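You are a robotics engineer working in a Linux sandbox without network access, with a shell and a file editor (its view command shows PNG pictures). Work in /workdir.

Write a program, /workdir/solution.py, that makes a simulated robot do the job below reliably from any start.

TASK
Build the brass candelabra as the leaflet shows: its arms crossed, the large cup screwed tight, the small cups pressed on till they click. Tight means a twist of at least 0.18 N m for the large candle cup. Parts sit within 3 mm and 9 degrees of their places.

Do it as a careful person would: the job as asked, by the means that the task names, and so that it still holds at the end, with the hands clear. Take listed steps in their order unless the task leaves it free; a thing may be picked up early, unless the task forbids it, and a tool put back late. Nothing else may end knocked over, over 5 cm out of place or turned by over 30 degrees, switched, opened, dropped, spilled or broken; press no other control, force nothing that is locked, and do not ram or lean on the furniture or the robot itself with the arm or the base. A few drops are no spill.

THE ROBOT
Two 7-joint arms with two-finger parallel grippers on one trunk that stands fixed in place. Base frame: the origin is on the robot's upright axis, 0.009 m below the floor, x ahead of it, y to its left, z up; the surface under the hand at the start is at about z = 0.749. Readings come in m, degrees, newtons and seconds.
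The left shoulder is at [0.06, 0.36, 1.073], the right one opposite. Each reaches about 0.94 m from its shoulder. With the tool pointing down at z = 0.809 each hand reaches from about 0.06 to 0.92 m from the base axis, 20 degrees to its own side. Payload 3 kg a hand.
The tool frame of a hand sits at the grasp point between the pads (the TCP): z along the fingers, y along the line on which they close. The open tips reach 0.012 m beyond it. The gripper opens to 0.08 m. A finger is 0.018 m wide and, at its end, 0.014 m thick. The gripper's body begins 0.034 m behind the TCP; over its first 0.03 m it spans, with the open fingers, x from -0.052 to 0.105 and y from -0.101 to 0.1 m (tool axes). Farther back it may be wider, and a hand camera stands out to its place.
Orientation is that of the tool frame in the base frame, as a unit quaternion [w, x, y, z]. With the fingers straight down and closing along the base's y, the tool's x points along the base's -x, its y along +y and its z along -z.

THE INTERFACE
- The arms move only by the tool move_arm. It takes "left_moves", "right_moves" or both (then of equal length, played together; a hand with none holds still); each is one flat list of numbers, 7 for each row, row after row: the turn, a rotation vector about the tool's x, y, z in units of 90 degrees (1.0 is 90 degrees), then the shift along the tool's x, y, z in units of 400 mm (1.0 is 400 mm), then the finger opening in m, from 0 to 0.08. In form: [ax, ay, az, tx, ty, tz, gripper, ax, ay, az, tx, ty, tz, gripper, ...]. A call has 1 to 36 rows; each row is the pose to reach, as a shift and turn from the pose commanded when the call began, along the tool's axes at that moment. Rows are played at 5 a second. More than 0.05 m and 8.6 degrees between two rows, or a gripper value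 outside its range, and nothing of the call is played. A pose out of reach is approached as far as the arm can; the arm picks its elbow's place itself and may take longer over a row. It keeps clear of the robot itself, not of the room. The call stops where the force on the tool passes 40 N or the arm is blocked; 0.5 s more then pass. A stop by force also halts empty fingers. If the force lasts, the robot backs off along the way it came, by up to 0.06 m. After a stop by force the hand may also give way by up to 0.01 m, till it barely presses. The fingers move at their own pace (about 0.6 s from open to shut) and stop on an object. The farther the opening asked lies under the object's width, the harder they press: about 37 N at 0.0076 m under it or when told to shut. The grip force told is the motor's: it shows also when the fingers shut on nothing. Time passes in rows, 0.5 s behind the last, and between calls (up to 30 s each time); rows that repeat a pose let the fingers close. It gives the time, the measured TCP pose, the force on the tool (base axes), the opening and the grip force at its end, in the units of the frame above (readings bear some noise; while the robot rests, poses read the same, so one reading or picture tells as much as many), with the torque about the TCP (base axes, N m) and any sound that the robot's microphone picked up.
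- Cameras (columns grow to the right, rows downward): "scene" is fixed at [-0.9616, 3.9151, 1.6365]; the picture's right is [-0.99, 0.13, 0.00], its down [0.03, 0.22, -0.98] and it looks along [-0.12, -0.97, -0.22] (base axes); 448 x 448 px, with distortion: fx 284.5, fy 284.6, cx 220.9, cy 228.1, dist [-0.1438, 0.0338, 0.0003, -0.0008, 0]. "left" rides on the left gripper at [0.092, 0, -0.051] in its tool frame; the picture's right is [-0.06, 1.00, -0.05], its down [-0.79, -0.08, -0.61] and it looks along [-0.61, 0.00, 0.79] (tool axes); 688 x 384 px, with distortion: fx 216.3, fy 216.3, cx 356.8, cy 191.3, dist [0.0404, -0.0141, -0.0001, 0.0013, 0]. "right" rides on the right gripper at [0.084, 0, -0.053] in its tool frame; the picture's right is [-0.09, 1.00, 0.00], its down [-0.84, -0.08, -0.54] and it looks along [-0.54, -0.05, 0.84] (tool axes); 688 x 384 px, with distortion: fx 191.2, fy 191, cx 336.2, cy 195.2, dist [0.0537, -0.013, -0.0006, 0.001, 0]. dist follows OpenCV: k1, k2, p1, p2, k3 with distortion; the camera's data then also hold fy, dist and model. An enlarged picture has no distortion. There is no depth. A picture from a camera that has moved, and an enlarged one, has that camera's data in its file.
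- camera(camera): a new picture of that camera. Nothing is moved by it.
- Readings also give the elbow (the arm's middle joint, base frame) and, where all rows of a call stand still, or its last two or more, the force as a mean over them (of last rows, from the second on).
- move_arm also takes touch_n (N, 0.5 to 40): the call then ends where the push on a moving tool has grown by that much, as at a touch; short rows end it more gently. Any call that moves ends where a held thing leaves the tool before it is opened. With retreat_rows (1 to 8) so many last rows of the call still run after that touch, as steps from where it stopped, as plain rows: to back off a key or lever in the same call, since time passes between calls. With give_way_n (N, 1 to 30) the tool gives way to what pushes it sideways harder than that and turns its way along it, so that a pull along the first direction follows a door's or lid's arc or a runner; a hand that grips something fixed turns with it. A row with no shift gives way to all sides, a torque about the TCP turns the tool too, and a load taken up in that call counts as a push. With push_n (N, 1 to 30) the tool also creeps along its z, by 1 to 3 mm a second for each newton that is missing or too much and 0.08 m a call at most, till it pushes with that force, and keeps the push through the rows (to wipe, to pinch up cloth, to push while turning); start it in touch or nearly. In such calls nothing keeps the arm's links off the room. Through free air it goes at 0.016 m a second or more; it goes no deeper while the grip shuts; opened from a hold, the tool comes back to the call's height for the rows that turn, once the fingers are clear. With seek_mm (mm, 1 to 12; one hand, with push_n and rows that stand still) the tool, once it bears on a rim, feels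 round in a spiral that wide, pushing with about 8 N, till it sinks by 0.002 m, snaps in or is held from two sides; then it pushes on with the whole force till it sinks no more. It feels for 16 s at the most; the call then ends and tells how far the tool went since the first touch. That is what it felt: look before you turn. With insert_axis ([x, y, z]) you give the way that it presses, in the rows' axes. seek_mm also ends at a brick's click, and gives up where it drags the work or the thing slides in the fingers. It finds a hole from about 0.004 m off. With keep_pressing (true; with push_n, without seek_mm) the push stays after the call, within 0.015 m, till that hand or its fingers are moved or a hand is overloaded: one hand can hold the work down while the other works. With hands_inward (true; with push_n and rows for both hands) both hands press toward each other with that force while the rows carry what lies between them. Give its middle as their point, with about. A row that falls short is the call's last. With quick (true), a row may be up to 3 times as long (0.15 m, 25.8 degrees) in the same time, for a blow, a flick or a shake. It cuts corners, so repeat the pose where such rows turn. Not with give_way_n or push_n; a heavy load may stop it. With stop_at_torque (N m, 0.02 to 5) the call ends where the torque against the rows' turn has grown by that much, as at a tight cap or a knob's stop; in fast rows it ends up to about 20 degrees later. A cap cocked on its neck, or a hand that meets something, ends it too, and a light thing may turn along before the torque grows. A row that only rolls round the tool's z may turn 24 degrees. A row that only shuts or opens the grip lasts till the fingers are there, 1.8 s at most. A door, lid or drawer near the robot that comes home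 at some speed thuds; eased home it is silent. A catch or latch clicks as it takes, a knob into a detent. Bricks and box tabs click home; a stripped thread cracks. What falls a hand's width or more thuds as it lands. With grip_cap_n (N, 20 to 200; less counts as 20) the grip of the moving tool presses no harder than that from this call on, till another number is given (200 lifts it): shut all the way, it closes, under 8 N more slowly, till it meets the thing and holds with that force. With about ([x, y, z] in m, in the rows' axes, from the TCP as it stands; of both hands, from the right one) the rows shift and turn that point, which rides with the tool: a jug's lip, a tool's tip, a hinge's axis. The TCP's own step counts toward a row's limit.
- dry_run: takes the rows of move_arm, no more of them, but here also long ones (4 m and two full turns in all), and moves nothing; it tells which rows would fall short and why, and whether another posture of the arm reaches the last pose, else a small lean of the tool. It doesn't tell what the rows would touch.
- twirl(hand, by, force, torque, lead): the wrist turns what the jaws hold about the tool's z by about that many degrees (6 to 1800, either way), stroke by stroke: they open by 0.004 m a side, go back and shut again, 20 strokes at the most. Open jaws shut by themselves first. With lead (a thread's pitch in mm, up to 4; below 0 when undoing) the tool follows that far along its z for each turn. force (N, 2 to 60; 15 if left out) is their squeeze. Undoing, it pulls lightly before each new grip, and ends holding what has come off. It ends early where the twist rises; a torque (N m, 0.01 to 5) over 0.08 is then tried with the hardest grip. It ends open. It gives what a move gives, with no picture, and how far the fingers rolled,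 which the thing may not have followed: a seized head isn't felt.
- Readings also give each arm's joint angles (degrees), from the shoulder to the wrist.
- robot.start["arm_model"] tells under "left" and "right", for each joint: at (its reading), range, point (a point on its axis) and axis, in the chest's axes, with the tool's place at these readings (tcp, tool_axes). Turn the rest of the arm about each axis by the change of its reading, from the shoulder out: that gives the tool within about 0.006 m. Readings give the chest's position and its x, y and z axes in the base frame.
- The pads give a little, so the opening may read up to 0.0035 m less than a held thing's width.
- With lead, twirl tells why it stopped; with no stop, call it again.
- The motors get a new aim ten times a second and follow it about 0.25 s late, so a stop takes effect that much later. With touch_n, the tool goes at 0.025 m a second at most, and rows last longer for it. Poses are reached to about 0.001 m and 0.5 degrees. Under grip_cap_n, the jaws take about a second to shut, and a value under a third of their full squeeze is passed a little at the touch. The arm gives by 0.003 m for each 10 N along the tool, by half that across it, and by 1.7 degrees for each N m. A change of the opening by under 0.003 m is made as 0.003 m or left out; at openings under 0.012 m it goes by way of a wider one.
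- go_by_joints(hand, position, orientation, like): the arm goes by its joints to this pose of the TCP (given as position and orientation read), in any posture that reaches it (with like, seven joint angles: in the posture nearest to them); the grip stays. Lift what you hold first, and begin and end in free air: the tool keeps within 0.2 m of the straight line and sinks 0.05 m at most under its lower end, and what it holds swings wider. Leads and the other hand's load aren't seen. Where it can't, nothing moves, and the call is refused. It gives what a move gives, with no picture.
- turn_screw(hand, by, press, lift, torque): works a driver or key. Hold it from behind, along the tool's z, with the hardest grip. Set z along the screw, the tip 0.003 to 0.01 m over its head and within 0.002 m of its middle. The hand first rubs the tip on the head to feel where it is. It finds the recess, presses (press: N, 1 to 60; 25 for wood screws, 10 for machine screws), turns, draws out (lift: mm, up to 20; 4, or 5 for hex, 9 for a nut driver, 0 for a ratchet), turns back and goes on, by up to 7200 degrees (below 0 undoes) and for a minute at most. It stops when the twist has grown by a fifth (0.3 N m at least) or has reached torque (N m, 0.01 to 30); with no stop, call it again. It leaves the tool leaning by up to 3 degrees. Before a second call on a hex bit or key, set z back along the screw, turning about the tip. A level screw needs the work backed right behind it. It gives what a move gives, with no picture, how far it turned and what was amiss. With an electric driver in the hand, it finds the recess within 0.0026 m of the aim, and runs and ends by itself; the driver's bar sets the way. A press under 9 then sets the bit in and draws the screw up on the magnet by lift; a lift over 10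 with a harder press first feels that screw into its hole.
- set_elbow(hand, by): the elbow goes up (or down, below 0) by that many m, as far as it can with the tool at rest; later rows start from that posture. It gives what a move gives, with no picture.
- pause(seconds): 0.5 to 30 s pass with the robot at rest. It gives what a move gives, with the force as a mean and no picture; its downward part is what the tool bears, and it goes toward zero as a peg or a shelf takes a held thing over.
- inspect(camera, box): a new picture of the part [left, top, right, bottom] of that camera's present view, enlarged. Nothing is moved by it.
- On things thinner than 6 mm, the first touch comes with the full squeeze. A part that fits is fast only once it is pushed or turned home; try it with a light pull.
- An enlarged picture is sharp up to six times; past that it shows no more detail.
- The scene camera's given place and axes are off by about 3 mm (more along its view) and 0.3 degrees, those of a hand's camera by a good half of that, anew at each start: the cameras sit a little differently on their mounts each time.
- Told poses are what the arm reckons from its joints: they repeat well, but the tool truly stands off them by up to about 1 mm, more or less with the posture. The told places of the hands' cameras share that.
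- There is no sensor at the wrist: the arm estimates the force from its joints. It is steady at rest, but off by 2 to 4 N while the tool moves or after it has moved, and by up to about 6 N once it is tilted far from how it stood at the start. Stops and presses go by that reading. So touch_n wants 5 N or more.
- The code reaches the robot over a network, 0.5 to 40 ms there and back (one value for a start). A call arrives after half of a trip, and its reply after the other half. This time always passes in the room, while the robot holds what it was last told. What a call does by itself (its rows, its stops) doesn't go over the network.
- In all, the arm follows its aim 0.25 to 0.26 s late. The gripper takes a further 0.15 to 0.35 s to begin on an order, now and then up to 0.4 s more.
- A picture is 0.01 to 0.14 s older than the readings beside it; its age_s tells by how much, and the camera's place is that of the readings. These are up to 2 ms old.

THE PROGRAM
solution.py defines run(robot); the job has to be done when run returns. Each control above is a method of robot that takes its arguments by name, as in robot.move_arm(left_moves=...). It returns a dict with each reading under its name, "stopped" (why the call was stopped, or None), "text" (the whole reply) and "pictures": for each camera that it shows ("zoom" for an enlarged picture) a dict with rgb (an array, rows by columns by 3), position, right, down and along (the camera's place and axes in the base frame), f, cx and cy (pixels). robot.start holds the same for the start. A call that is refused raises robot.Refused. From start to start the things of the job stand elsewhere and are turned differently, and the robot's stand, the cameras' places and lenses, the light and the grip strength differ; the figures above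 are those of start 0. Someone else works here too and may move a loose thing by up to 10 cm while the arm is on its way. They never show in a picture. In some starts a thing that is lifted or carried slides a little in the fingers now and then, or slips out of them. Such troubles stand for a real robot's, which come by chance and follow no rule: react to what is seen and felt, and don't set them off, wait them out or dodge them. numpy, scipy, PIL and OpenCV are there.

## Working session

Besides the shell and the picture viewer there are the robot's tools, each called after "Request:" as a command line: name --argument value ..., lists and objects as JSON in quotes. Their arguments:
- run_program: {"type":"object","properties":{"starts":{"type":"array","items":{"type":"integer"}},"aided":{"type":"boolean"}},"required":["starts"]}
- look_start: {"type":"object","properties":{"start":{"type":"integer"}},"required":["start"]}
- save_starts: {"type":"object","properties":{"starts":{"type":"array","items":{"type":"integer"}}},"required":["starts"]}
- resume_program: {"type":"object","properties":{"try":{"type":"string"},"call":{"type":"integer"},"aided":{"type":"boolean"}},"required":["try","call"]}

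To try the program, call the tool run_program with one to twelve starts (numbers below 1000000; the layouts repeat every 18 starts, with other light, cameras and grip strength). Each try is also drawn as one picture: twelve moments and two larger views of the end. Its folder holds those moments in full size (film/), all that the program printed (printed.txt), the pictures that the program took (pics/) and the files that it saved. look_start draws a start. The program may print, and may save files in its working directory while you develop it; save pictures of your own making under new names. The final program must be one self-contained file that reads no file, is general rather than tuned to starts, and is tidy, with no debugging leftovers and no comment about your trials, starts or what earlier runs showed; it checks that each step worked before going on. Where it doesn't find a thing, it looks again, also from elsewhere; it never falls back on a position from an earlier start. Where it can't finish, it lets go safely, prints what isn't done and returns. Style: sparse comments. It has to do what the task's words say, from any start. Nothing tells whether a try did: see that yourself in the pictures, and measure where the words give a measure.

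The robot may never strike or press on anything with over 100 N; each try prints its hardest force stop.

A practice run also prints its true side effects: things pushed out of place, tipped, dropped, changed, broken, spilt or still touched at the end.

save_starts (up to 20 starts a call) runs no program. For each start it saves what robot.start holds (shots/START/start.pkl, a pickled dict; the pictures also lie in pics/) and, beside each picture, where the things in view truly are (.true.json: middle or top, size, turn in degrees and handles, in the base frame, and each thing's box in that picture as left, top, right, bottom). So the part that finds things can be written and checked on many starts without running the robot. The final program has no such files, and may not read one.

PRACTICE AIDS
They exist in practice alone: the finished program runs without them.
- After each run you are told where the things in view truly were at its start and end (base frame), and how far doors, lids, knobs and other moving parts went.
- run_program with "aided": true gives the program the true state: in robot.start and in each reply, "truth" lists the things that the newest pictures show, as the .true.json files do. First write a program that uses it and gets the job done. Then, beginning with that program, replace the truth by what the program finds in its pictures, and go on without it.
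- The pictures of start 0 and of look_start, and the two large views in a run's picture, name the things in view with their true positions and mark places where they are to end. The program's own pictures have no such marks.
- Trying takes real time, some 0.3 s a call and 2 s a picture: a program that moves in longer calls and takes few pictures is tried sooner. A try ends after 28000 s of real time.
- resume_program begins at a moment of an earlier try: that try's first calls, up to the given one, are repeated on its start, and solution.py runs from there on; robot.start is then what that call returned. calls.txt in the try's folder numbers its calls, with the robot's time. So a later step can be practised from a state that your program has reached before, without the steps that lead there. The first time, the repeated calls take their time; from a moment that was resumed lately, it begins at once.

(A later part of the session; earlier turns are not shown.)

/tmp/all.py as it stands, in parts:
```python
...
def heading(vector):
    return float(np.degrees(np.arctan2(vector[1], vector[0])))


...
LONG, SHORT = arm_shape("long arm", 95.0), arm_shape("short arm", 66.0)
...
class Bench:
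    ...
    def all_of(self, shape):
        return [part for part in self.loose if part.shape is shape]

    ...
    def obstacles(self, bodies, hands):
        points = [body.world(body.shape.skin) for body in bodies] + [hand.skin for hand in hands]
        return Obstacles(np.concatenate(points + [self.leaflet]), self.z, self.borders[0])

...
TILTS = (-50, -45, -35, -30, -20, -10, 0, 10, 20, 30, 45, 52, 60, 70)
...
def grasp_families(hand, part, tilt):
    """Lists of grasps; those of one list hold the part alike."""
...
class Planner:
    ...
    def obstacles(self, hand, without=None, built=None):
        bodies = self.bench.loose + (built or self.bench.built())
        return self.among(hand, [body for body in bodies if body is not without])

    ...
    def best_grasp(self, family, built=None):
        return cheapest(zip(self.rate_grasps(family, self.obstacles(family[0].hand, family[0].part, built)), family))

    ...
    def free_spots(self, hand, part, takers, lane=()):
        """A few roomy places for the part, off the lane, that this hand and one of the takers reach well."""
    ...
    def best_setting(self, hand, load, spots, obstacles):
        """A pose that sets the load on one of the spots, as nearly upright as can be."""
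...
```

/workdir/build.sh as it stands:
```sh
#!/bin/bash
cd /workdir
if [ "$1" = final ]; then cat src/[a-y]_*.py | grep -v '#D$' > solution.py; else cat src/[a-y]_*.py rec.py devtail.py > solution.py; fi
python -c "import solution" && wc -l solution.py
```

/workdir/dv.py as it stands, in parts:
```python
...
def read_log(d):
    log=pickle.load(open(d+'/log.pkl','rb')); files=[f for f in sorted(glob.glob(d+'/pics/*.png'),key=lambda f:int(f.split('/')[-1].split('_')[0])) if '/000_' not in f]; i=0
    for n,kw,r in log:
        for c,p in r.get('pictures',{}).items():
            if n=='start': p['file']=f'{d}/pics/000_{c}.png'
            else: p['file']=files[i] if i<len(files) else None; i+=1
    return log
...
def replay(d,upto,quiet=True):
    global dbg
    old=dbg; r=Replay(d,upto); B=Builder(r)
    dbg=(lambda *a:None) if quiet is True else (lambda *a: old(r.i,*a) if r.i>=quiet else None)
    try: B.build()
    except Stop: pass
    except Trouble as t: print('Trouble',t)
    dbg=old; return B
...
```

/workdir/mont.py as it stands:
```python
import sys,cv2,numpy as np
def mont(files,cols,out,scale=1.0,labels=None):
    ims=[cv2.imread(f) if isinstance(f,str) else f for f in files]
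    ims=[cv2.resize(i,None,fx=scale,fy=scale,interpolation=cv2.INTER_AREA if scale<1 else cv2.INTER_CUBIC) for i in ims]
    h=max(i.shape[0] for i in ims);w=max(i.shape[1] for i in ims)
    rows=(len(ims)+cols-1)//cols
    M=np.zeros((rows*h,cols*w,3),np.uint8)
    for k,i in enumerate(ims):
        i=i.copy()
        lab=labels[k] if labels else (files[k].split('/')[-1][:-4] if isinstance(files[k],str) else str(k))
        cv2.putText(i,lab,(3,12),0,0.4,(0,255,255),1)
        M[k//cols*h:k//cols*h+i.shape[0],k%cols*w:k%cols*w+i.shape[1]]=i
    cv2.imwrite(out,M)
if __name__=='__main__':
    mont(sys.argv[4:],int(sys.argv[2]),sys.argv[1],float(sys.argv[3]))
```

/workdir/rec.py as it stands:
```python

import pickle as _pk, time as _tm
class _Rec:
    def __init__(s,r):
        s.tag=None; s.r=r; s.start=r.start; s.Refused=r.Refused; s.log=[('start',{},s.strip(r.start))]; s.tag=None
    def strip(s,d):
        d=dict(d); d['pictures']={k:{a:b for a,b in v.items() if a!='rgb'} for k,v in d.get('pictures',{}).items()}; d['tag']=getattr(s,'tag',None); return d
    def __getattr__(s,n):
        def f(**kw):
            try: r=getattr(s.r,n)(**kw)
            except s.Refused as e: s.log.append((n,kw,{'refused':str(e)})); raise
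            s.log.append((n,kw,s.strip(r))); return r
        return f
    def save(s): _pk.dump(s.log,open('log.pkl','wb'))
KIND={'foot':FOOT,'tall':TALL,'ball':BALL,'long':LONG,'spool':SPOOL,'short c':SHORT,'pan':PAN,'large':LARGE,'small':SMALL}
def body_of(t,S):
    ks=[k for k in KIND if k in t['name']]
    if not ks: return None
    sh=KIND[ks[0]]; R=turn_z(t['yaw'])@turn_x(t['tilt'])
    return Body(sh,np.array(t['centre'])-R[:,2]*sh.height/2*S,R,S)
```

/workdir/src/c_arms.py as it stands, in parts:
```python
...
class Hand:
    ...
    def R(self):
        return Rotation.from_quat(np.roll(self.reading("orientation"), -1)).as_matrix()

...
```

```bash
cd /workdir && ./build.sh && ls runs | tail -12 && grep -v "^[0-9]* [0-9]*    \(thread\|press\|fit\|grip\|load\|seen\|sight\)" runs/027_start17/dbg.txt | cut -c1-170 | tail -90
```

```text
2064 solution.py
025_start9
026_start11
026_start3
026_start8
027_start12
027_start13
027_start14
027_start15
027_start16
027_start17
027_start6
027_start7
1192 1787   see [0.6202 0.0509 0.7547] []
1193 1787   see [0.4946 0.2816 0.7547] []
1199 1793   see [0.5984 -0.5115 0.7547] []
1213 1817       route 3 0.02 [0.02 0.02] 76
1230 1846 TROUBLE no small cup is to be found
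1236 1853   see [0.5975 -0.0036 0.7547] []
1237 1853   see [0.6469 0.1254 0.7547] []
1262 1887   see [0.4935 0.1304 0.7547] []
1263 1887   see [0.5811 0.2274 0.7547] []
1295 1933       route 3 0.02 [0.02 0.02] 70
1312 1961 TROUBLE no small cup is to be found
1318 1967   see [0.5991 -0.0060 0.7547] []
1319 1967   see [0.6438 0.1249 0.7547] []
1344 2001   see [0.4942 0.1321 0.7547] []
1345 2001   see [0.5785 0.2247 0.7547] []
1346 2001   see [0.6212 0.0486 0.7547] []
1353 2009   see [0.5535 -0.5073 0.7547] []
1381 2053       route 3 0.02 [0.02 0.02] 70
1398 2086 TROUBLE no small cup is to be found
1404 2092   see [0.5970 -0.0025 0.7547] []
1405 2092   see [0.6453 0.1235 0.7547] []
1430 2129   see [0.4925 0.1266 0.7547] []
1431 2129   see [0.6215 0.0489 0.7547] []
1437 2135   see [0.5622 -0.5082 0.7547] []
1462 2174       route 3 0.02 [0.02 0.02] 85
1483 2212 TROUBLE no small cup is to be found
1496 2228   see [0.5982 -0.0040 0.7547] []
1523 2263   see [0.4924 0.1281 0.7547] []
1524 2263   see [0.5806 0.2269 0.7547] []
1525 2263   see [0.6207 0.0512 0.7547] []
1532 2270   see [0.5657 -0.5085 0.7547] []
1557 2315       route 3 0.02 [0.02 0.02] 91
1571 2340       route 3 0.02 [0.02 0.02] 79
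1574 2346 TROUBLE no small cup is to be found
1580 2352   see [0.5969 -0.0024 0.7547] []
1581 2352   see [0.6456 0.1236 0.7547] []
1607 2386   see [0.4936 0.1244 0.7547] []
1608 2386   see [0.6208 0.0494 0.7547] []
1609 2386   see [0.5772 0.2234 0.7547] []
1615 2393   see [0.5648 -0.5082 0.7547] []
1646 2441       route 3 0.02 [0.02 0.02] 73
1660 2467       route 4 0.02 [0.02 0.02] 147
1664 2474 TROUBLE no small cup is to be found
1670 2481   see [0.5976 -0.0023 0.7547] []
1692 2513   see [0.4925 0.1287 0.7547] []
1693 2513   see [0.5793 0.2255 0.7547] []
1694 2513   see [0.6202 0.0513 0.7547] []
1730 2568       route 3 0.02 [0.02 0.02] 70
1750 2602 TROUBLE no small cup is to be found
1763 2617   see [0.6467 0.1251 0.7547] []
1764 2617   see [0.5975 -0.0001 0.7547] []
1796 2660   see [0.4938 0.1310 0.7547] []
1797 2660   see [0.5807 0.2277 0.7547] []
1798 2660   see [0.6212 0.0505 0.7547] []
1804 2666   see [0.5505 -0.5069 0.7547] []
1826 2707       route 4 0.02 [0.02 0.02] 87
1844 2736 TROUBLE no small cup is to be found
1850 2743   see [0.5968 -0.0028 0.7547] []
1851 2743   see [0.6455 0.1236 0.7547] []
1876 2777   see [0.4926 0.1285 0.7547] []
1877 2777   see [0.5789 0.2253 0.7547] []
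1878 2777   see [0.6216 0.0485 0.7547] []
1885 2785   see [0.6251 -0.5140 0.7547] []
1915 2831       route 3 0.02 [0.02 0.02] 94
1932 2859 TROUBLE no small cup is to be found
1938 2865   see [0.5968 -0.0001 0.7547] []
1960 2894   see [0.4915 0.1253 0.7547] []
1961 2894   see [0.6212 0.0506 0.7547] []
1967 2902   see [0.5182 -0.5037 0.7547] []
1993 2942       route 3 0.02 [0.02 0.02] 68
2010 2971 TROUBLE no small cup is to be found
2016 2978   see [0.5985 -0.0060 0.7547] []
2017 2978   see [0.6495 0.1261 0.7547] []
2042 3012   see [0.4940 0.1274 0.7547] []
2043 3012   see [0.5797 0.2255 0.7547] []
2044 3012   see [0.6208 0.0513 0.7547] []
2048 3016   see [0.5537 -0.5071 0.7547] []
2052 3020   see [0.5571 -0.5077 0.7547] []
2083 3071       route 3 0.02 [0.02 0.02] 67
2100 3100 TROUBLE no small cup is to be found
202 move_arm ['heard: thud']
286 move_arm ['heard: thud']
412 move_arm ['heard: thud']
493 move_arm ['heard: thud']
585 move_arm ['heard: thud']
586 pause ['heard: thud']
687 move_arm ['heard: snap']
782 move_arm ['heard: snap']
882 move_arm ['heard: snap']
cpu 297
```

```bash
cd /workdir && cat calls.py show.py dv.py | head -120; ls runs/027_start17 runs/027_start17/film
```

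```text
from dv import *
log=read_log(sys.argv[1])
for i in range(int(sys.argv[2]),min(len(log),int(sys.argv[3])+1)):
    n,kw,r=log[i]; h=kw.get('hand') or kw.get('camera') or ('left' if 'left_moves' in kw else 'right')
    k={a:(len(b)//7 if 'moves' in a else b) for a,b in kw.items() if a not in('position','orientation','like','box','hand','camera')}
    print(i,n,h,k,r.get('time'),r.get(h+'_position',''),r.get(h+'_opening',''),r.get(h+'_contact_force',''),r.get('stopped') or '',r.get('refused',''))
    if len(sys.argv)>4:
        for t in r.get('truth',[]):
            if sys.argv[4] in t['name']: print('      T',t['name'],t['centre'],t.get('yaw'),t.get('tilt'))
# usage: show.py rundir cols scale calls...
from dv import *
d=sys.argv[1]; log=read_log(d); fs=[];ls=[]
for a in sys.argv[4:]:
    c,_,cam=a.partition(':')
    for k,p in log[int(c)][2].get('pictures',{}).items():
        if (cam and k.startswith(cam)) or (not cam and k!='scene'): fs.append(p['file']); ls.append(f'{c} {log[int(c)][0]} {k}')
mont(fs,int(sys.argv[2]),'v/a.png',float(sys.argv[3]),ls)
import glob,pickle,time,sys
_src=''.join(open(f).read() for f in sorted(glob.glob('/workdir/src/[a-y]_*.py')))
open('/tmp/all.py','w').write(_src)
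exec(compile(_src,'/tmp/all.py','exec'))
from mont import mont
np.set_printoptions(precision=4,suppress=True,linewidth=170)
def cam_of(p):
    R=np.array([p['right'],p['down'],p['along']]).T; u,_,v=np.linalg.svd(R)
    return Camera(np.array(p['position']),u@v,(p['f'],p.get('fy',p['f'])),(p['cx'],p['cy']),p['rgb'].shape[1::-1],np.array(p['dist'],float) if 'dist' in p else None)
def overlay(shot,bodies,cam=None,n=300,half=None,P=None):
    cam=cam or shot.camera
    b=bodies[0]; half=half or 1.25*b.scale*np.hypot(b.shape.radius,b.shape.height/2)
    v=cam.facing(b.centre if P is None else P,half,2*half/n)
    im=np.clip(255*(sample(shot.image,cam.project(v.p+v.rays(v.grid())))/255)**0.75,0,255).astype(np.uint8)[...,::-1].copy()
    for b in bodies:
        pts,_=b.shape.edges(b.local(cam.p),half*50)
        for u,w in np.round(v.project(b.world(pts))).astype(int):
            if 0<=u<im.shape[1] and 0<=w<im.shape[0]: im[w,u]=(255,0,255)
    return im[::-1,::-1][:n,:n].copy()
import json
def pic_of(f):
    p=json.load(open(f[:-4]+'.json')); p['rgb']=cv2.imread(f)[...,::-1].copy(); return p
KIND={'foot':FOOT,'tall':TALL,'ball':BALL,'long':LONG,'spool':SPOOL,'short c':SHORT,'pan':PAN,'large':LARGE,'small':SMALL}
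def truth_of(k):
    T={}
    for f in glob.glob(f'/workdir/shots/{k}/pics/*.true.json'):
        j=json.load(open(f))
        for t in (j if isinstance(j,list) else j.get('things',j.get('truth'))): T[t['name'],tuple(t['centre'])]=t
    return list(T.values())
def body_of(t,S):
    ks=[k for k in KIND if k in t['name']]
    if not ks: return None
    sh=KIND[ks[0]]; R=turn_z(t['yaw'])@turn_x(t['tilt'])
    return Body(sh,np.array(t['centre'])-R[:,2]*sh.height/2*S,R,S)
def hands_of(k):
    class R_: start=pickle.load(open(f'/workdir/shots/{k}/start.pkl','rb'))
    link=Link(R_); return [Hand(h,link) for h in HANDS]
def read_log(d):
    log=pickle.load(open(d+'/log.pkl','rb')); files=[f for f in sorted(glob.glob(d+'/pics/*.png'),key=lambda f:int(f.split('/')[-1].split('_')[0])) if '/000_' not in f]; i=0
    for n,kw,r in log:
        for c,p in r.get('pictures',{}).items():
            if n=='start': p['file']=f'{d}/pics/000_{c}.png'
            else: p['file']=files[i] if i<len(files) else None; i+=1
    return log
def shots_of(d):
    st={}
    for n,kw,r in read_log(d):
        st.update(r)
        if n in('camera','inspect') and 'pictures' in r:
            p=list(r['pictures'].values())[0]; p['rgb']=cv2.imread(p['file'])[...,::-1]; h=kw['camera']
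            yield h,r,Shot(p['rgb'],camera_of(p),(np.array(st[h+'_position']),Rotation.from_quat(np.roll(st[h+'_orientation'],-1)).as_matrix()),st[h+'_opening'])
def _f(a):
    if isinstance(a,(float,np.floating)): return '%.4g'%a
    if isinstance(a,np.ndarray): return str(a.round(3))
    return str(a)
def dbg(*a): print(*map(_f,a))
class Stop(BaseException): pass
class Replay:
    class Refused(Exception): pass
    def __init__(s,d,upto=10**9):
        s.log=read_log(d); s.i=0; s.upto=upto; s.start=s.fill(s.log[0][2])
    def fill(s,r):
        for p in r.get('pictures',{}).values(): p['rgb']=cv2.imread(p['file'])[...,::-1].copy()
        return r
    def __getattr__(s,n):
        def f(**kw):
            s.i+=1
            if s.i>s.upto or s.i>=len(s.log): raise Stop
            m,_,r=s.log[s.i]
            if m!=n: print('DIVERGED at',s.i,m,n); raise Stop
            if 'refused' in r: raise s.Refused(r['refused'])
            return s.fill(r) if n in('camera','inspect') else r
        return f
def replay(d,upto,quiet=True):
    global dbg
    old=dbg; r=Replay(d,upto); B=Builder(r)
    dbg=(lambda *a:None) if quiet is True else (lambda *a: old(r.i,*a) if r.i>=quiet else None)
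    try: B.build()
    except Stop: pass
    except Trouble as t: print('Trouble',t)
    dbg=old; return B
def plan_view(bench,extra=(),n=1000):
    im=np.zeros((int(1.2*n*.8),int(1.6*n*.8),3),np.uint8)
    def put(P,c):
        for x,y,z in P:
            u,v=int((0.8-y)*n*.8),int((1.2-x)*n*.8)
            if 0<=u<im.shape[1] and 0<=v<im.shape[0]: cv2.circle(im,(u,v),1,c if c else (int(min(255,(z-bench.z)*900)),120,255),-1)
    put(bench.cells()[bench.mat],(0,60,0)); C=bench.cells().reshape(-1,3); put(C[np.abs(bench.inset(C))<0.003],(255,255,255))
    put(bench.leaflet[np.argsort(bench.leaflet[:,2])],None)
    for b in bench.loose+bench.built(): put(b.world(b.shape.skin),(0,255,255))
    for P in extra: put(P,(255,0,255))
    return im
SHAPES={s.name:s for s in [FOOT,SMALL,*STACK]}
def load_bench(k,robot=None):
    class R_: start=pickle.load(open(f'/workdir/shots/{k}/start.pkl','rb'))
    B=Builder(robot or R_); d=pickle.load(open(f'/workdir/benches/{k}.pkl','rb')); b=B.bench; f=lambda t:Body(SHAPES[t[0]],*t[1:])
    b.__dict__.update(d); b.foot=f(d['foot']); b.loose=[f(t) for t in d['loose']]; return B
runs/027_start17:
calls.txt
dbg.txt
film
film.png
log.pkl
pics
printed.txt
solution.py

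runs/027_start17/film:
00_0s.png
01_76s.png
02_140s.png
03_279s.png
04_433s.png
05_754s.png
06_1005s.png
07_1379s.png
08_1695s.png
09_2314s.png
10_2705s.png
11_3104s.png
```

```bash
cd /workdir && grep -n "SABOTAGE\|TROUBLE" runs/027_start17/dbg.txt | head -12; python calls.py runs/027_start17 583 600 small | cut -c1-200 | head -60; python - <<'E'
from dv import *
log=read_log('runs/027_start17')
seen={}
for i,(n,kw,r) in enumerate(log):
    if i>900:
        for t in r.get('truth',[]):
            if 'small' in t['name']: seen.setdefault(tuple(np.round(t['centre'],2)),[]).append(i)
for k,v in seen.items(): print(k,len(v),v[:5])
E
```

```text
29:102 130 TROUBLE the small cup is no longer where it was
61:201 269 SABOTAGE long arm [0.6007 0.2690 0.8840]
62:204 273 TROUBLE the long arm slipped out of the fingers
87:285 378 SABOTAGE short arm [0.4215 0.0774 0.9054]
88:288 382 TROUBLE the short arm slipped out of the fingers
128:411 574 SABOTAGE drip pan [0.4403 -0.1297 0.8595]
129:414 578 TROUBLE the drip pan slipped out of the fingers
154:492 694 SABOTAGE large cup [0.6292 -0.0435 0.9417]
155:495 699 TROUBLE the large cup slipped out of the fingers
185:584 948 SABOTAGE small cup [0.4454 -0.0353 0.9456]
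186:587 952 TROUBLE the small cup slipped out of the fingers
235:972 1482 TROUBLE no small cup is to be found
583 move_arm right {'right_moves': 4} 946.4 [0.3401, -0.0235, 0.7944] 0.0246 [1.1, -0.8, 1.1]  
      T small candle cup [0.58, -0.15, 0.755] -22.0 0
      T small candle cup [0.326, 0.081, 0.755] 140.0 0
      T small candle cup [0.34, -0.025, 0.785] -176.0 1
      T small candle cup [0.48, -0.259, 0.755] 54.0 0
584 go_by_joints right {} 948.4 [0.4454, -0.0353, 0.9456] 0.0246 [1.1, 0.4, 0.5]  
      T small candle cup [0.58, -0.15, 0.755] -22.0 0
      T small candle cup [0.326, 0.081, 0.755] 140.0 0
      T small candle cup [0.445, -0.036, 0.936] 169.0 1
      T small candle cup [0.48, -0.259, 0.755] 54.0 0
585 move_arm right {'right_moves': 2} 949.5 [0.4451, -0.0351, 0.9454] 0.0307 [1.0, 0.4, 1.1]  
      T small candle cup [0.58, -0.15, 0.755] -22.0 0
      T small candle cup [0.326, 0.081, 0.755] 140.0 0
      T small candle cup [0.227, 0.01, 0.67] -9.0 169
      T small candle cup [0.48, -0.259, 0.755] 54.0 0
586 pause right {'seconds': 0.5} 950.6 [0.4451, -0.0351, 0.9453] 0.0307 [0.9, 0.4, 1.2]  
      T small candle cup [0.58, -0.15, 0.755] -22.0 0
      T small candle cup [0.326, 0.081, 0.755] 140.0 0
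      T small candle cup [0.171, 0.049, 0.058] 161.0 88
      T small candle cup [0.48, -0.259, 0.755] 54.0 0
587 move_arm right {'right_moves': 2} 951.9 [0.4451, -0.0351, 0.9453] 0.0 [0.9, 0.4, 1.2]  
      T small candle cup [0.58, -0.15, 0.755] -22.0 0
      T small candle cup [0.326, 0.081, 0.755] 140.0 0
      T small candle cup [0.171, 0.049, 0.058] 161.0 88
      T small candle cup [0.48, -0.259, 0.755] 54.0 0
588 move_arm right {'right_moves': 2} 953.6 [0.4451, -0.0351, 0.9453] 0.03 [0.9, 0.4, 1.2]  
      T small candle cup [0.58, -0.15, 0.755] -22.0 0
      T small candle cup [0.326, 0.081, 0.755] 140.0 0
      T small candle cup [0.171, 0.049, 0.058] 161.0 88
      T small candle cup [0.48, -0.259, 0.755] 54.0 0
589 move_arm right {'right_moves': 4} 955.0 [0.4448, -0.035, 0.9871] 0.03 [1.0, 0.1, 1.2]  
      T small candle cup [0.58, -0.15, 0.755] -22.0 0
      T small candle cup [0.326, 0.081, 0.755] 140.0 0
      T small candle cup [0.171, 0.049, 0.058] 161.0 88
      T small candle cup [0.48, -0.259, 0.755] 54.0 0
590 go_by_joints right {} 956.6 [0.5395, -0.0476, 1.0874] 0.03 [1.8, -1.2, 2.1]  
      T small candle cup [0.58, -0.15, 0.755] -22.0 0
      T small candle cup [0.326, 0.081, 0.755] 140.0 0
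      T small candle cup [0.171, 0.049, 0.058] 161.0 88
      T small candle cup [0.48, -0.259, 0.755] 54.0 0
591 go_by_joints right {} 958.3 [0.5802, -0.1002, 1.1949] 0.03 [1.8, -0.8, 1.1]  
      T small candle cup [0.58, -0.15, 0.755] -22.0 0
      T small candle cup [0.326, 0.081, 0.755] 140.0 0
      T small candle cup [0.171, 0.049, 0.058] 161.0 88
      T small candle cup [0.48, -0.259, 0.755] 54.0 0
592 move_arm right {'right_moves': 2} 959.8 [0.58, -0.1001, 1.1947] 0.08 [1.8, -1.7, 1.6]  
      T small candle cup [0.58, -0.15, 0.755] -22.0 0
      T small candle cup [0.326, 0.081, 0.755] 140.0 0
      T small candle cup [0.171, 0.049, 0.058] 161.0 88
      T small candle cup [0.48, -0.259, 0.755] 54.0 0
593 camera right {} None     
      T small candle cup [0.58, -0.15, 0.755] -22.0 0
      T small candle cup [0.326, 0.081, 0.755] 140.0 0
      T small candle cup [0.171, 0.049, 0.058] 161.0 88
      T small candle cup [0.48, -0.259, 0.755] 54.0 0
594 go_by_joints right {} 962.1 [0.5802, -0.3793, 1.1946] 0.08 [1.7, -0.1, 1.4]  
      T small candle cup [0.58, -0.15, 0.755] -22.0 0
      T small candle cup [0.326, 0.081, 0.755] 140.0 0
      T small candle cup [0.171, 0.049, 0.058] 161.0 88
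      T small candle cup [0.48, -0.259, 0.755] 54.0 0
(np.float64(0.61), np.float64(0.14), np.float64(0.94)) 1203 [901, 902, 903, 904, 905]
(np.float64(0.5), np.float64(0.18), np.float64(0.9)) 1203 [901, 902, 903, 904, 905]
(np.float64(0.5), np.float64(0.07), np.float64(0.94)) 1199 [901, 902, 903, 904, 905]
```

View /workdir/runs/027_start17/film.png

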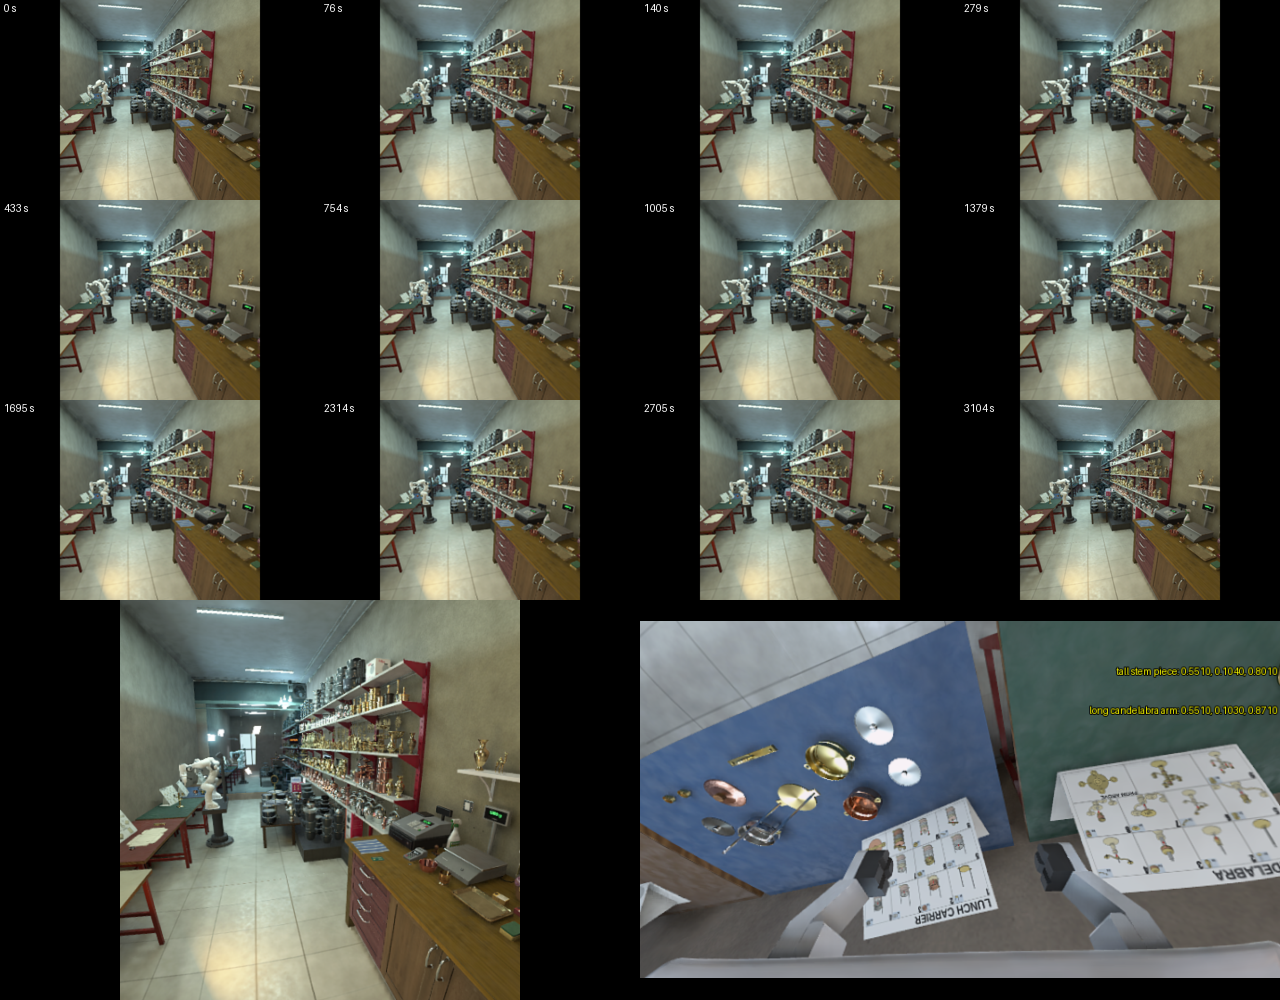

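```bash
cd /workdir && for s in 12 15; do echo == $s; grep "SABOTAGE\|TROUBLE\|DRAG\|dragged\|MOUNT\|shift\|MOVE" runs/027_start$s/dbg.txt | cut -c1-150 | head -48; done
```

```text
== 12
90 109 shift 7.61
120 165 shift 1.017
143 205 MOUNT tall stem piece 0.01662
170 241 MOUNT stem ball 0.4107
185 262 SABOTAGE stem ball [0.4426 0.1669 1.0322]
188 266 TROUBLE the stem ball slipped out of the fingers
195 274 MOUNT stem ball 1.369
228 320 MOUNT long arm 0.2682
245 346 SABOTAGE long arm [0.5194 0.2576 0.9540]
248 350 TROUBLE the long arm slipped out of the fingers
256 360 MOUNT long arm inf
256 360 DRAG left 0.3371 [0.5582 0.3468 0.7650] [0.10 -0.06 0.00] 0
262 389    dragged [95.04 -55.27 0.96] 0.0394
270 400 MOUNT long arm 0.5188
299 438 MOUNT stem spool 0.0001972
312 456 SABOTAGE stem spool [0.5094 0.0406 0.9687]
315 459 TROUBLE the stem spool slipped out of the fingers
323 468 MOUNT stem spool 0.5276
353 509 MOUNT short arm 0.5326
370 536 SABOTAGE short arm [0.5201 0.1625 0.9708]
373 540 TROUBLE the short arm slipped out of the fingers
529 714 DRAG left 7.494 [0.4662 0.1736 0.7668] [0.00 0.06 0.00] -20
533 724 TROUBLE the left hand met something
705 917 DRAG left 8.455 [0.4660 0.1743 0.7668] [0.00 0.06 0.00] -20
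712 936 TROUBLE the left hand met something
868 1109 DRAG left 9.536 [0.4672 0.1736 0.7668] [0.00 0.06 0.00] -20
872 1119 TROUBLE the left hand met something
1027 1288 DRAG left 9.165 [0.4935 0.2036 0.7794] [0.05 0.03 0.00] -30
1032 1302    dragged [52.27 30.30 1.74] 0
1193 1486 DRAG left 3.935 [0.5543 0.1581 0.7554] [0.06 0.10 0.00] -30
1200 1506    dragged [55.20 95.07 2.14] 0
1353 1675 DRAG left 5.964 [0.5432 0.2096 0.7674] [0.10 0.05 0.00] -30
1359 1695    dragged [95.38 53.94 1.14] 0
1511 1877 DRAG left 2.83 [0.5410 0.2053 0.7554] [0.11 0.00 0.00] -30
1517 1896    dragged [109.54 0.92 2.54] 0
1672 2067 DRAG left 2.933 [0.5419 0.2080 0.7554] [0.11 0.00 0.00] -30
1679 2088    dragged [109.78 -0.09 2.14] 0
1818 2244 DRAG right 5.848 [0.4765 0.2090 0.7671] [-0.06 0.00 0.00] 50
1826 2264 TROUBLE the right hand met something
1975 2417 TROUBLE no short arm is to be found
2133 2604 TROUBLE no short arm is to be found
2298 2783 DRAG right 0.7286 [0.3895 0.1378 0.7535] [-0.05 0.10 0.00] 0
2308 2814    dragged [-55.70 94.56 1.53] 0
2471 2991 DRAG right 5.033 [0.4695 0.2059 0.7668] [-0.05 0.03 0.00] -20
2479 3012 TROUBLE the right hand met something
== 15
88 100 shift 1.741
111 144 MOUNT tall stem piece 0.4142
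139 182 MOUNT stem ball 0.5883
168 220 MOUNT long arm 0.03176
197 257 MOUNT stem spool 0.0002857
213 282 SABOTAGE stem spool [0.6242 -0.0191 0.9552]
216 285 TROUBLE the stem spool slipped out of the fingers
227 294 MOUNT stem spool 3.749
261 342 MOUNT short arm 0.8036
274 359 SABOTAGE short arm [0.5262 0.1129 0.9650]
277 363 TROUBLE the short arm slipped out of the fingers
287 371 MOUNT short arm inf
287 371 shift 1.752
310 413 MOUNT short arm 0.8267
339 450 MOUNT drip pan 0.463
353 474 SABOTAGE drip pan [0.6323 0.1443 1.0117]
356 478 TROUBLE the drip pan slipped out of the fingers
528 659 DRAG right 4.695 [0.6664 -0.0954 0.7518] [-0.10 -0.05 0.00] -30
537 684    dragged [-95.51 -55.38 2.02] 0
717 882 DRAG right 5.636 [0.6728 -0.0778 0.7518] [-0.10 -0.05 0.00] -30
726 904    dragged [-95.79 -54.50 1.72] 0
916 1102 DRAG right 6.452 [0.5334 0.1130 0.7638] [-0.10 0.05 0.00] -30
926 1129    dragged [-95.15 55.30 2.12] 0
1109 1324 DRAG right 6.783 [0.5317 0.1114 0.7638] [-0.10 0.05 0.00] -30
1119 1352    dragged [-95.04 54.93 2.42] 0
1285 1516 DRAG right 7.035 [0.5400 0.1107 0.7638] [-0.10 0.05 0.00] -30
1295 1543    dragged [-95.31 54.88 2.02] 0
1465 1708 DRAG left 0.6668 [0.6191 0.2415 0.7499] [0.10 0.05 0.00] 0
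1471 1726    dragged [95.63 54.73 2.11] 0
1643 1904 DRAG left 1.941 [0.5964 0.1886 0.7512] [0.10 0.05 0.00] -20
1649 1922    dragged [95.64 55.01 1.45] 0
1821 2094 DRAG left 1.55 [0.5708 0.3033 0.7499] [0.11 0.00 0.00] 0
1829 2119    dragged [109.78 0.85 1.71] 0
1991 2287 DRAG left 1.631 [0.6055 0.1935 0.7512] [0.10 0.05 0.00] -20
1997 2307    dragged [95.34 55.52 2.05] 0
2162 2474 DRAG left 4.046 [0.5950 0.1913 0.7638] [0.10 0.05 0.00] -30
2167 2491    dragged [95.69 54.60 2.32] 0
2322 2649 DRAG left 0.6784 [0.6203 0.2399 0.7499] [0.10 0.05 0.00] 0
2328 2667    dragged [94.71 55.70 1.91] 0
2498 2840 DRAG right 8.278 [0.5390 0.0654 0.7638] [-0.05 0.03 0.00] -30
2507 2864    dragged [-51.68 29.49 1.42] 0
2676 3029 DRAG left 0.7254 [0.6197 0.2400 0.7499] [0.10 0.05 0.00] 0
2682 3047    dragged [95.31 54.45 2.31] 0
```

```bash
cd /workdir && awk '$1>=356 && $1<=540' runs/027_start15/dbg.txt | cut -c1-150 | head -50; python - <<'E'
from dv import *
log=read_log('runs/027_start15')
print([i for i in range(356,540) if log[i][0]=='camera'])
for t in log[530][2].get('truth',[]): print(t)
E
```

```text
356 478 TROUBLE the drip pan slipped out of the fingers
363 486   see [0.6654 -0.0583 0.7499] [('drip pan', 0, 0.3), ('drip pan', 180, 0.25)]
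364 486   see [0.6986 -0.5404 0.7499] []
365 486   see [0.5907 0.1857 0.7499] []
366 486   see [0.3398 -0.5058 0.7499] []
367 486   see [0.7222 0.1058 0.7499] []
371 492   see [0.6626 -0.1010 0.7499] []
378 502   see [0.6686 -0.0936 0.7499] [('drip pan', 0, 0.41), ('drip pan', 180, 0.27)]
379 502   see [0.5893 0.2385 0.7499] []
380 502   see [0.6664 0.0268 0.7499] []
381 502   see [0.5338 0.1155 0.7499] []
385 506   see [0.6682 -0.0950 0.7499] [('drip pan', 0, 0.24), ('large cup', 180, 0.14)]
386 506   see [0.6574 0.1232 0.7499] []
387 506   see [0.5375 0.2519 0.7499] []
388 506   see [0.5918 0.3446 0.7499] []
389 506   see [0.5525 0.0677 0.7499] []
390 506   see [0.6937 0.3517 0.7499] []
391 506   see [0.4194 0.3026 0.7499] []
392 506   see [0.6079 0.2854 0.7499] []
393 506   see [0.5742 0.3023 0.7499] []
398 513   see [0.6736 -0.0933 0.7499] [('drip pan', 0, 0.29), ('drip pan', 180, 0.27)]
407 525   see [0.5532 0.1583 0.7499] [('small cup', 85, 0.13), ('stem ball', 89, 0.13)]
417 539   see [0.6761 -0.0907 0.7499] [('stem ball', 87, 0.18), ('large cup', 92, 0.1)]
418 539   see [0.5684 -0.0185 0.7499] []
426 552   see [0.6600 -0.1524 0.7499] []
427 552   see [0.6769 -0.0898 0.7499] []
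428 552   see [0.6622 -0.0595 0.7499] []
433 557   see [0.6173 0.2265 0.7499] []
434 557   see [0.6658 -0.0942 0.7499] [('drip pan', 0, 0.39), ('drip pan', 180, 0.28)]
435 557   see [0.6773 0.0417 0.7499] []
439 561   see [0.6541 -0.0738 0.7499] []
440 561   see [0.5707 0.1606 0.7499] []
444 565   see [0.6294 0.1610 0.7499] []
451 574   see [0.6687 -0.0954 0.7499] [('stem ball', 89, 0.24), ('large cup', 82, 0.17)]
452 574   see [0.6498 0.1667 0.7499] []
453 574   see [0.5499 0.0763 0.7499] []
454 574   see [0.5904 0.2262 0.7499] []
459 581   see [0.6673 -0.0906 0.7499] [('drip pan', 0, 0.33), ('small cup', 68, 0.17)]
460 581   see [0.6151 0.1884 0.7499] []
461 581   see [0.6724 0.0132 0.7499] []
462 581   see [0.3317 -0.5054 0.7499] []
463 581   see [0.7545 0.1167 0.7499] []
467 585   see [0.6698 -0.0947 0.7499] [('drip pan', 0, 0.36), ('drip pan', 180, 0.27)]
468 585   see [0.5754 0.2774 0.7499] []
469 585   see [0.5128 0.1909 0.7499] []
470 585   see [0.5509 0.0614 0.7499] []
471 585   see [0.6692 0.0595 0.7499] []
472 585   see [0.6688 0.2907 0.7499] []
477 591   see [0.6647 -0.0939 0.7499] [('drip pan', 0, 0.25), ('drip pan', 180, 0.22)]
478 591   see [0.6289 0.2988 0.7499] []
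[361, 369, 376, 383, 396, 400, 405, 411, 415, 424, 431, 437, 442, 449, 457, 465, 475, 486, 494, 502, 507, 512, 519, 521, 524, 526]
{'name': 'tall stem piece', 'centre': [0.604, 0.087, 0.793], 'size': [0.035, 0.033, 0.058], 'yaw': -66.0, 'tilt': 0, 'foot_top_z': [0.764, 0.823]}
{'name': 'copper-banded stem ball', 'centre': [0.604, 0.087, 0.834], 'size': [0.035, 0.033, 0.023], 'yaw': -109.0, 'tilt': 0, 'foot_top_z': [0.823, 0.846]}
{'name': 'long candelabra arm', 'centre': [0.604, 0.086, 0.863], 'size': [0.224, 0.039, 0.036], 'yaw': -64.0, 'tilt': 0, 'foot_top_z': [0.845, 0.881]}
{'name': 'short stem spool', 'centre': [0.604, 0.086, 0.877], 'size': [0.024, 0.023, 0.027], 'yaw': -26.0, 'tilt': 0, 'foot_top_z': [0.864, 0.891]}
{'name': 'short candelabra arm', 'centre': [0.604, 0.087, 0.908], 'size': [0.168, 0.039, 0.036], 'yaw': -148.0, 'tilt': 0, 'foot_top_z': [0.89, 0.926]}
{'name': 'drip pan', 'centre': [0.684, -0.092, 0.743], 'size': [0.051, 0.048, 0.014], 'yaw': 128.0, 'tilt': 22, 'foot_top_z': [0.724, 0.762]}
{'name': 'large candle cup', 'centre': [0.565, 0.352, 0.753], 'size': [0.029, 0.028, 0.039], 'yaw': -75.0, 'tilt': 0, 'foot_top_z': [0.733, 0.772]}
{'name': 'small candle cup', 'centre': [0.603, -0.272, 0.748], 'size': [0.025, 0.024, 0.029], 'yaw': 137.0, 'tilt': 0, 'foot_top_z': [0.733, 0.762]}
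{'name': 'small candle cup', 'centre': [0.385, -0.235, 0.748], 'size': [0.025, 0.024, 0.029], 'yaw': 59.0, 'tilt': 0, 'foot_top_z': [0.733, 0.762]}
{'name': 'small candle cup', 'centre': [0.517, -0.011, 0.748], 'size': [0.025, 0.024, 0.029], 'yaw': -21.0, 'tilt': 0, 'foot_top_z': [0.733, 0.762]}
{'name': 'small candle cup', 'centre': [0.44, 0.288, 0.748], 'size': [0.025, 0.024, 0.029], 'yaw': -42.0, 'tilt': 0, 'foot_top_z': [0.733, 0.762]}
```

```bash
cd /workdir && python show.py runs/027_start15 2 1 376 378 383 434 459 467
```

```text
(no output)
```

View /workdir/v/a.png

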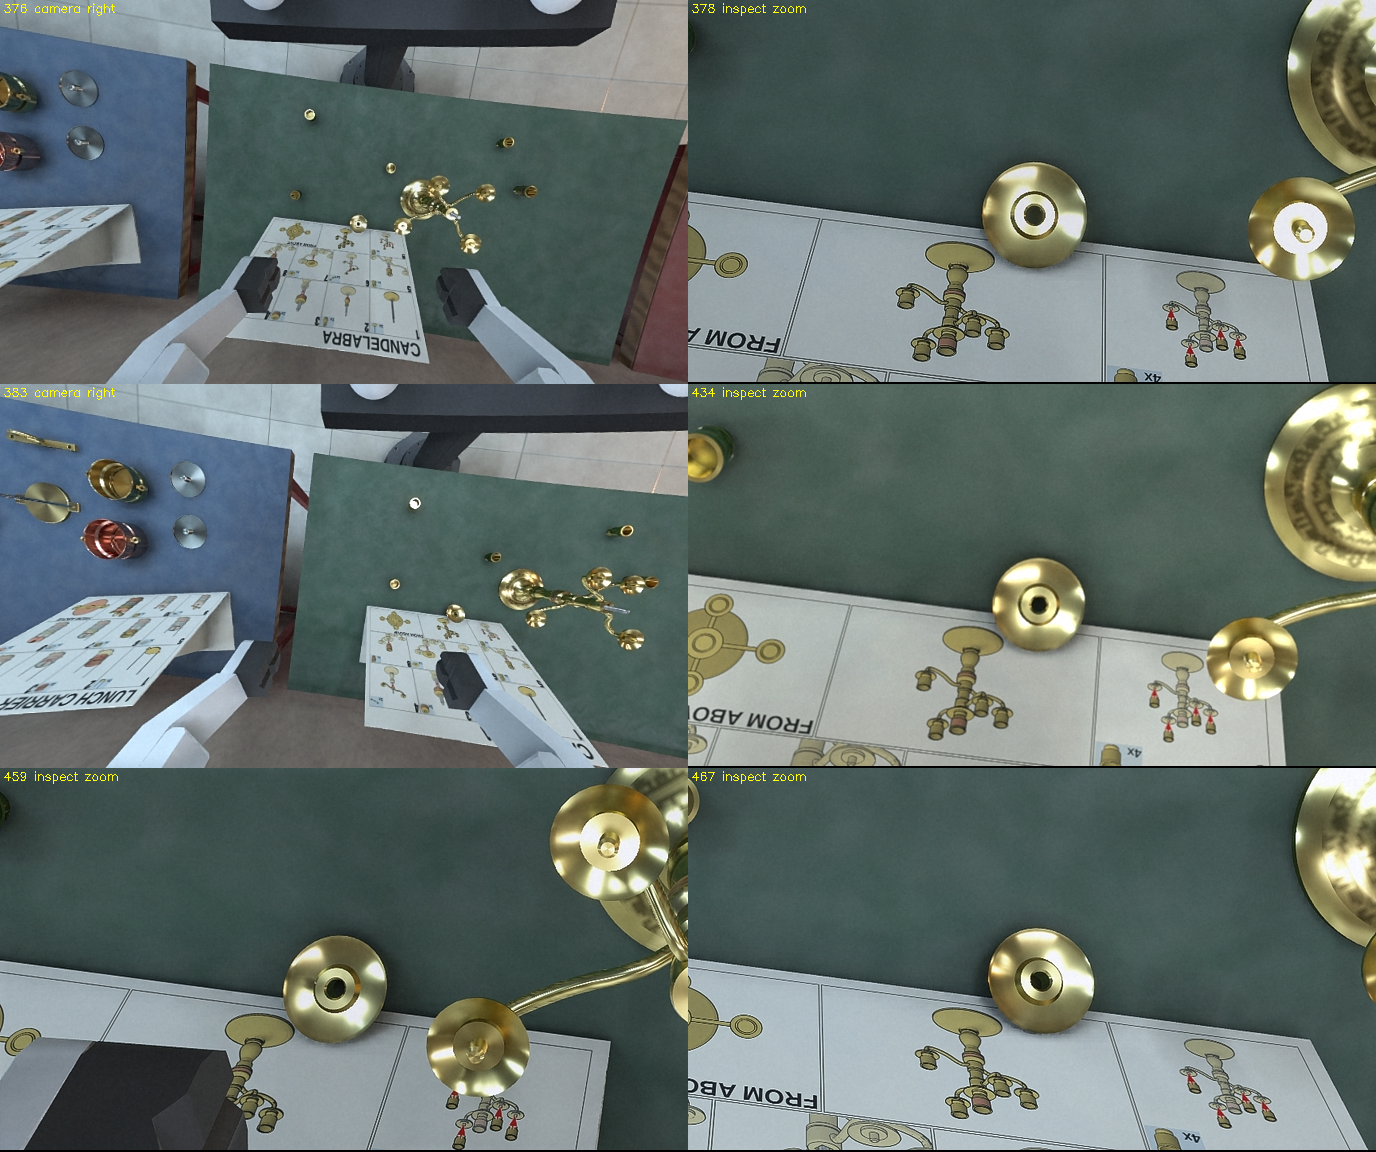

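```bash
cd /workdir && cat > t26.py <<'E'
import dv
from dv import *
B=replay('runs/027_start12',256)
b=B.bench
log=read_log('runs/027_start12')
print([t for t in log[256][2].get('truth',[]) if 'long' in t['name']])
for p in b.loose: print(p.shape.name,p.centre,round(p.tilt),round(heading(p.R[:,0])))
part=b.all_of(LONG)[0]; P=B.planner
for hand in B.hands:
    spots=list(P.free_spots(hand,part,B.hands)); print(hand.name,[(round(c,2),s[:2]) for c,s in spots])
    for tilt in TILTS:
        for fam in grasp_families(hand,part,tilt):
            c,g=P.best_grasp(fam)
            print(hand.name,tilt,g.yaw,g.point,c, P.best_setting(hand,g.load,spots,P.obstacles(hand,part))[0] if c<np.inf else '')
print([i for i in range(373,530) if log[i][0]=='camera'])
E
python t26.py; awk '$1>=248 && $1<=270' runs/027_start12/dbg.txt | cut -c1-150 | head
```

```text
DIVERGED at 186 move_arm go_by_joints
[{'name': 'long candelabra arm', 'centre': [0.516, 0.26, 0.757], 'size': [0.234, 0.041, 0.038], 'yaw': 64.0, 'tilt': 1, 'foot_top_z': [0.737, 0.776]}]
drip pan [0.4919 0.3078 0.7456] 0 0
stem spool [ 0.439  -0.233   0.7528] 0 0
small cup [0.3534 0.3708 0.7538] 0 0
small cup [ 0.5487 -0.2175  0.7538] 0 0
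small cup [ 0.3699 -0.1378  0.7538] 0 0
small cup [0.6331 0.381  0.7538] 0 0
long arm [0.4088 0.4834 0.7569] 0 3
large cup [ 0.5004 -0.3487  0.754 ] 89 0
short arm [0.7003 0.5698 0.7569] 0 -165
left [(np.float64(1.13), array([0.48, 0.49])), (np.float64(1.73), array([0.74, 0.29])), (np.float64(1.89), array([0.42, 0.61])), (np.float64(2.07), array([0.74, 0.45])), (np.float64(2.39), array([0.6 , 0.47]))]
left -10 180 (0, 0, 11.5) 0.16798493693721914 1.452193704078365
left 0 0 (0, 0, 11.5) 0.25727773879027976 1.133078745756812
left 10 0 (0, 0, 11.5) 0.04802964657554506 1.2070082681704533
left 20 0 (0, 0, 11.5) 0.018049836453158174 1.269019382367472
left 30 0 (0, 0, 11.5) 0.01810696835175752 1.324753325593034
right [(np.float64(3.29), array([ 0.58, -0.29])), (np.float64(4.73), array([ 0.58, -0.13])), (np.float64(5.25), array([ 0.46, -0.15])), (np.float64(7.05), array([0.36, 0.27])), (np.float64(7.32), array([ 0.56, -0.01]))]
right -10 0 (0, 0, 11.5) inf 
right 0 0 (0, 0, 11.5) inf 
right 10 0 (0, 0, 11.5) inf 
right 20 0 (0, 0, 11.5) inf 
right 30 0 (0, 0, 11.5) inf 
[379, 386, 396, 402, 411, 420, 425, 429, 434, 440, 448, 455, 461, 470, 473, 479, 485, 492, 500, 511, 514, 517, 519, 524, 527]
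248 350 TROUBLE the long arm slipped out of the fingers
256 360   see [0.5152 0.2663 0.7535] [('long arm', 0, 0.74), ('long arm', 156, 0.33)]
256 360 MOUNT long arm inf
256 360 DRAG left 0.3371 [0.5582 0.3468 0.7650] [0.10 -0.06 0.00] 0
262 389    dragged [95.04 -55.27 0.96] 0.0394
270 400   see [0.6101 0.2035 0.7535] [('long arm', 0, 0.75), ('short arm', 0, 0.28)]
270 400 MOUNT long arm 0.5188
270 400 pick long arm left [0.6110 0.2043 0.7569] 0 yaw 180 tilt -10
```

```bash
cd /workdir && cat ed.py; for d in runs/02[4-7]_*; do n=$(grep -c DRAG $d/dbg.txt); [ $n -gt 0 ] && echo $d $n && grep -B1 -A1 DRAG $d/dbg.txt | cut -c1-130 | head -9; done 2>/dev/null | grep -v "^--" | head -70
```

```text
def sub(f,a,b,n=1):
    import glob
    f=glob.glob('/workdir/src/'+f+'_*.py')[0] if len(f)==1 else f
    s=open(f).read(); assert s.count(a)>=1 and (n==0 or s.count(a)==n),(f,s.count(a),a); open(f,'w').write(s.replace(a,b))
runs/026_start11 1
380 635 TROUBLE the fingers missed the tall stem piece
381 637 DRAG right 1.079 [0.6798 -0.6125 0.7528] [-0.05 -0.03 0.00] 0
387 652    dragged [-51.87 -30.84 1.91] 0.0259
runs/027_start12 12
256 360 MOUNT long arm inf
256 360 DRAG left 0.3371 [0.5582 0.3468 0.7650] [0.10 -0.06 0.00] 0
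262 389    dragged [95.04 -55.27 0.96] 0.0394
529 714   see [0.4623 0.1825 0.7535] []
529 714 DRAG left 7.494 [0.4662 0.1736 0.7668] [0.00 0.06 0.00] -20
533 724 TROUBLE the left hand met something
705 917   see [0.3129 0.0047 0.7535] []
runs/027_start14 2
254 354 MOUNT long arm inf
254 354 DRAG left 0.3581 [0.6609 0.3138 0.7606] [-0.10 0.05 0.00] 0
260 380    dragged [-94.75 54.88 1.61] 0.0403
796 1250 MOUNT small cup inf
796 1250 DRAG right 2.339 [0.7052 -0.1143 0.7501] [-0.10 -0.05 0.00] 20
805 1276    dragged [-94.12 -55.94 1.80] 0.0252
runs/027_start15 13
528 659   see [0.5282 0.1112 0.7499] []
528 659 DRAG right 4.695 [0.6664 -0.0954 0.7518] [-0.10 -0.05 0.00] -30
537 684    dragged [-95.51 -55.38 2.02] 0
707 865   see [0.6817 -0.0779 0.7499] [('small cup', 78, 0.07)]
717 882 DRAG right 5.636 [0.6728 -0.0778 0.7518] [-0.10 -0.05 0.00] -30
726 904    dragged [-95.79 -54.50 1.72] 0
916 1102   see [0.6766 -0.0514 0.7499] []
runs/027_start16 1
223 292 foot left [0.4395 -0.2293 0.7455] 52.11 0.9366 [1.68 0.42 0.35 0.08 -0.23 -0.03]
223 292 DRAG left 1.269 [0.5110 -0.1332 0.7694] [0.03 0.05 0.00] 0
229 332    dragged [30.11 52.59 1.39] 0.0366
runs/027_start17 1
503 708 MOUNT large cup inf
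503 708 DRAG right 7.094 [0.6303 -0.0428 0.7833] [-0.11 0.00 0.00] -20
509 729    dragged [-110.14 0.25 1.56] 0.0281
runs/027_start6 2
300 393 MOUNT long arm inf
300 393 DRAG right 1.734 [0.6769 -0.0843 0.7562] [-0.00 -0.11 0.00] 0
306 420    dragged [0.64 -110.63 2.63] 0.0373
314 430 MOUNT long arm inf
314 430 DRAG right 0.797 [0.6765 -0.1952 0.7562] [-0.06 0.00 0.00] 0
320 459    dragged [-60.41 0.18 2.03] 0.0371
runs/027_start7 3
267 336 MOUNT stem spool inf
267 336 DRAG left 3.477 [0.6512 0.0388 0.7591] [0.00 0.06 0.00] 0
273 356    dragged [0.02 59.63 2.37] 0.0334
383 546 MOUNT short arm inf
383 546 DRAG right 0.7607 [0.5290 -0.0876 0.7697] [0.06 -0.10 0.00] 20
389 575    dragged [55.07 -95.33 1.63] 0
397 584 MOUNT short arm inf
```

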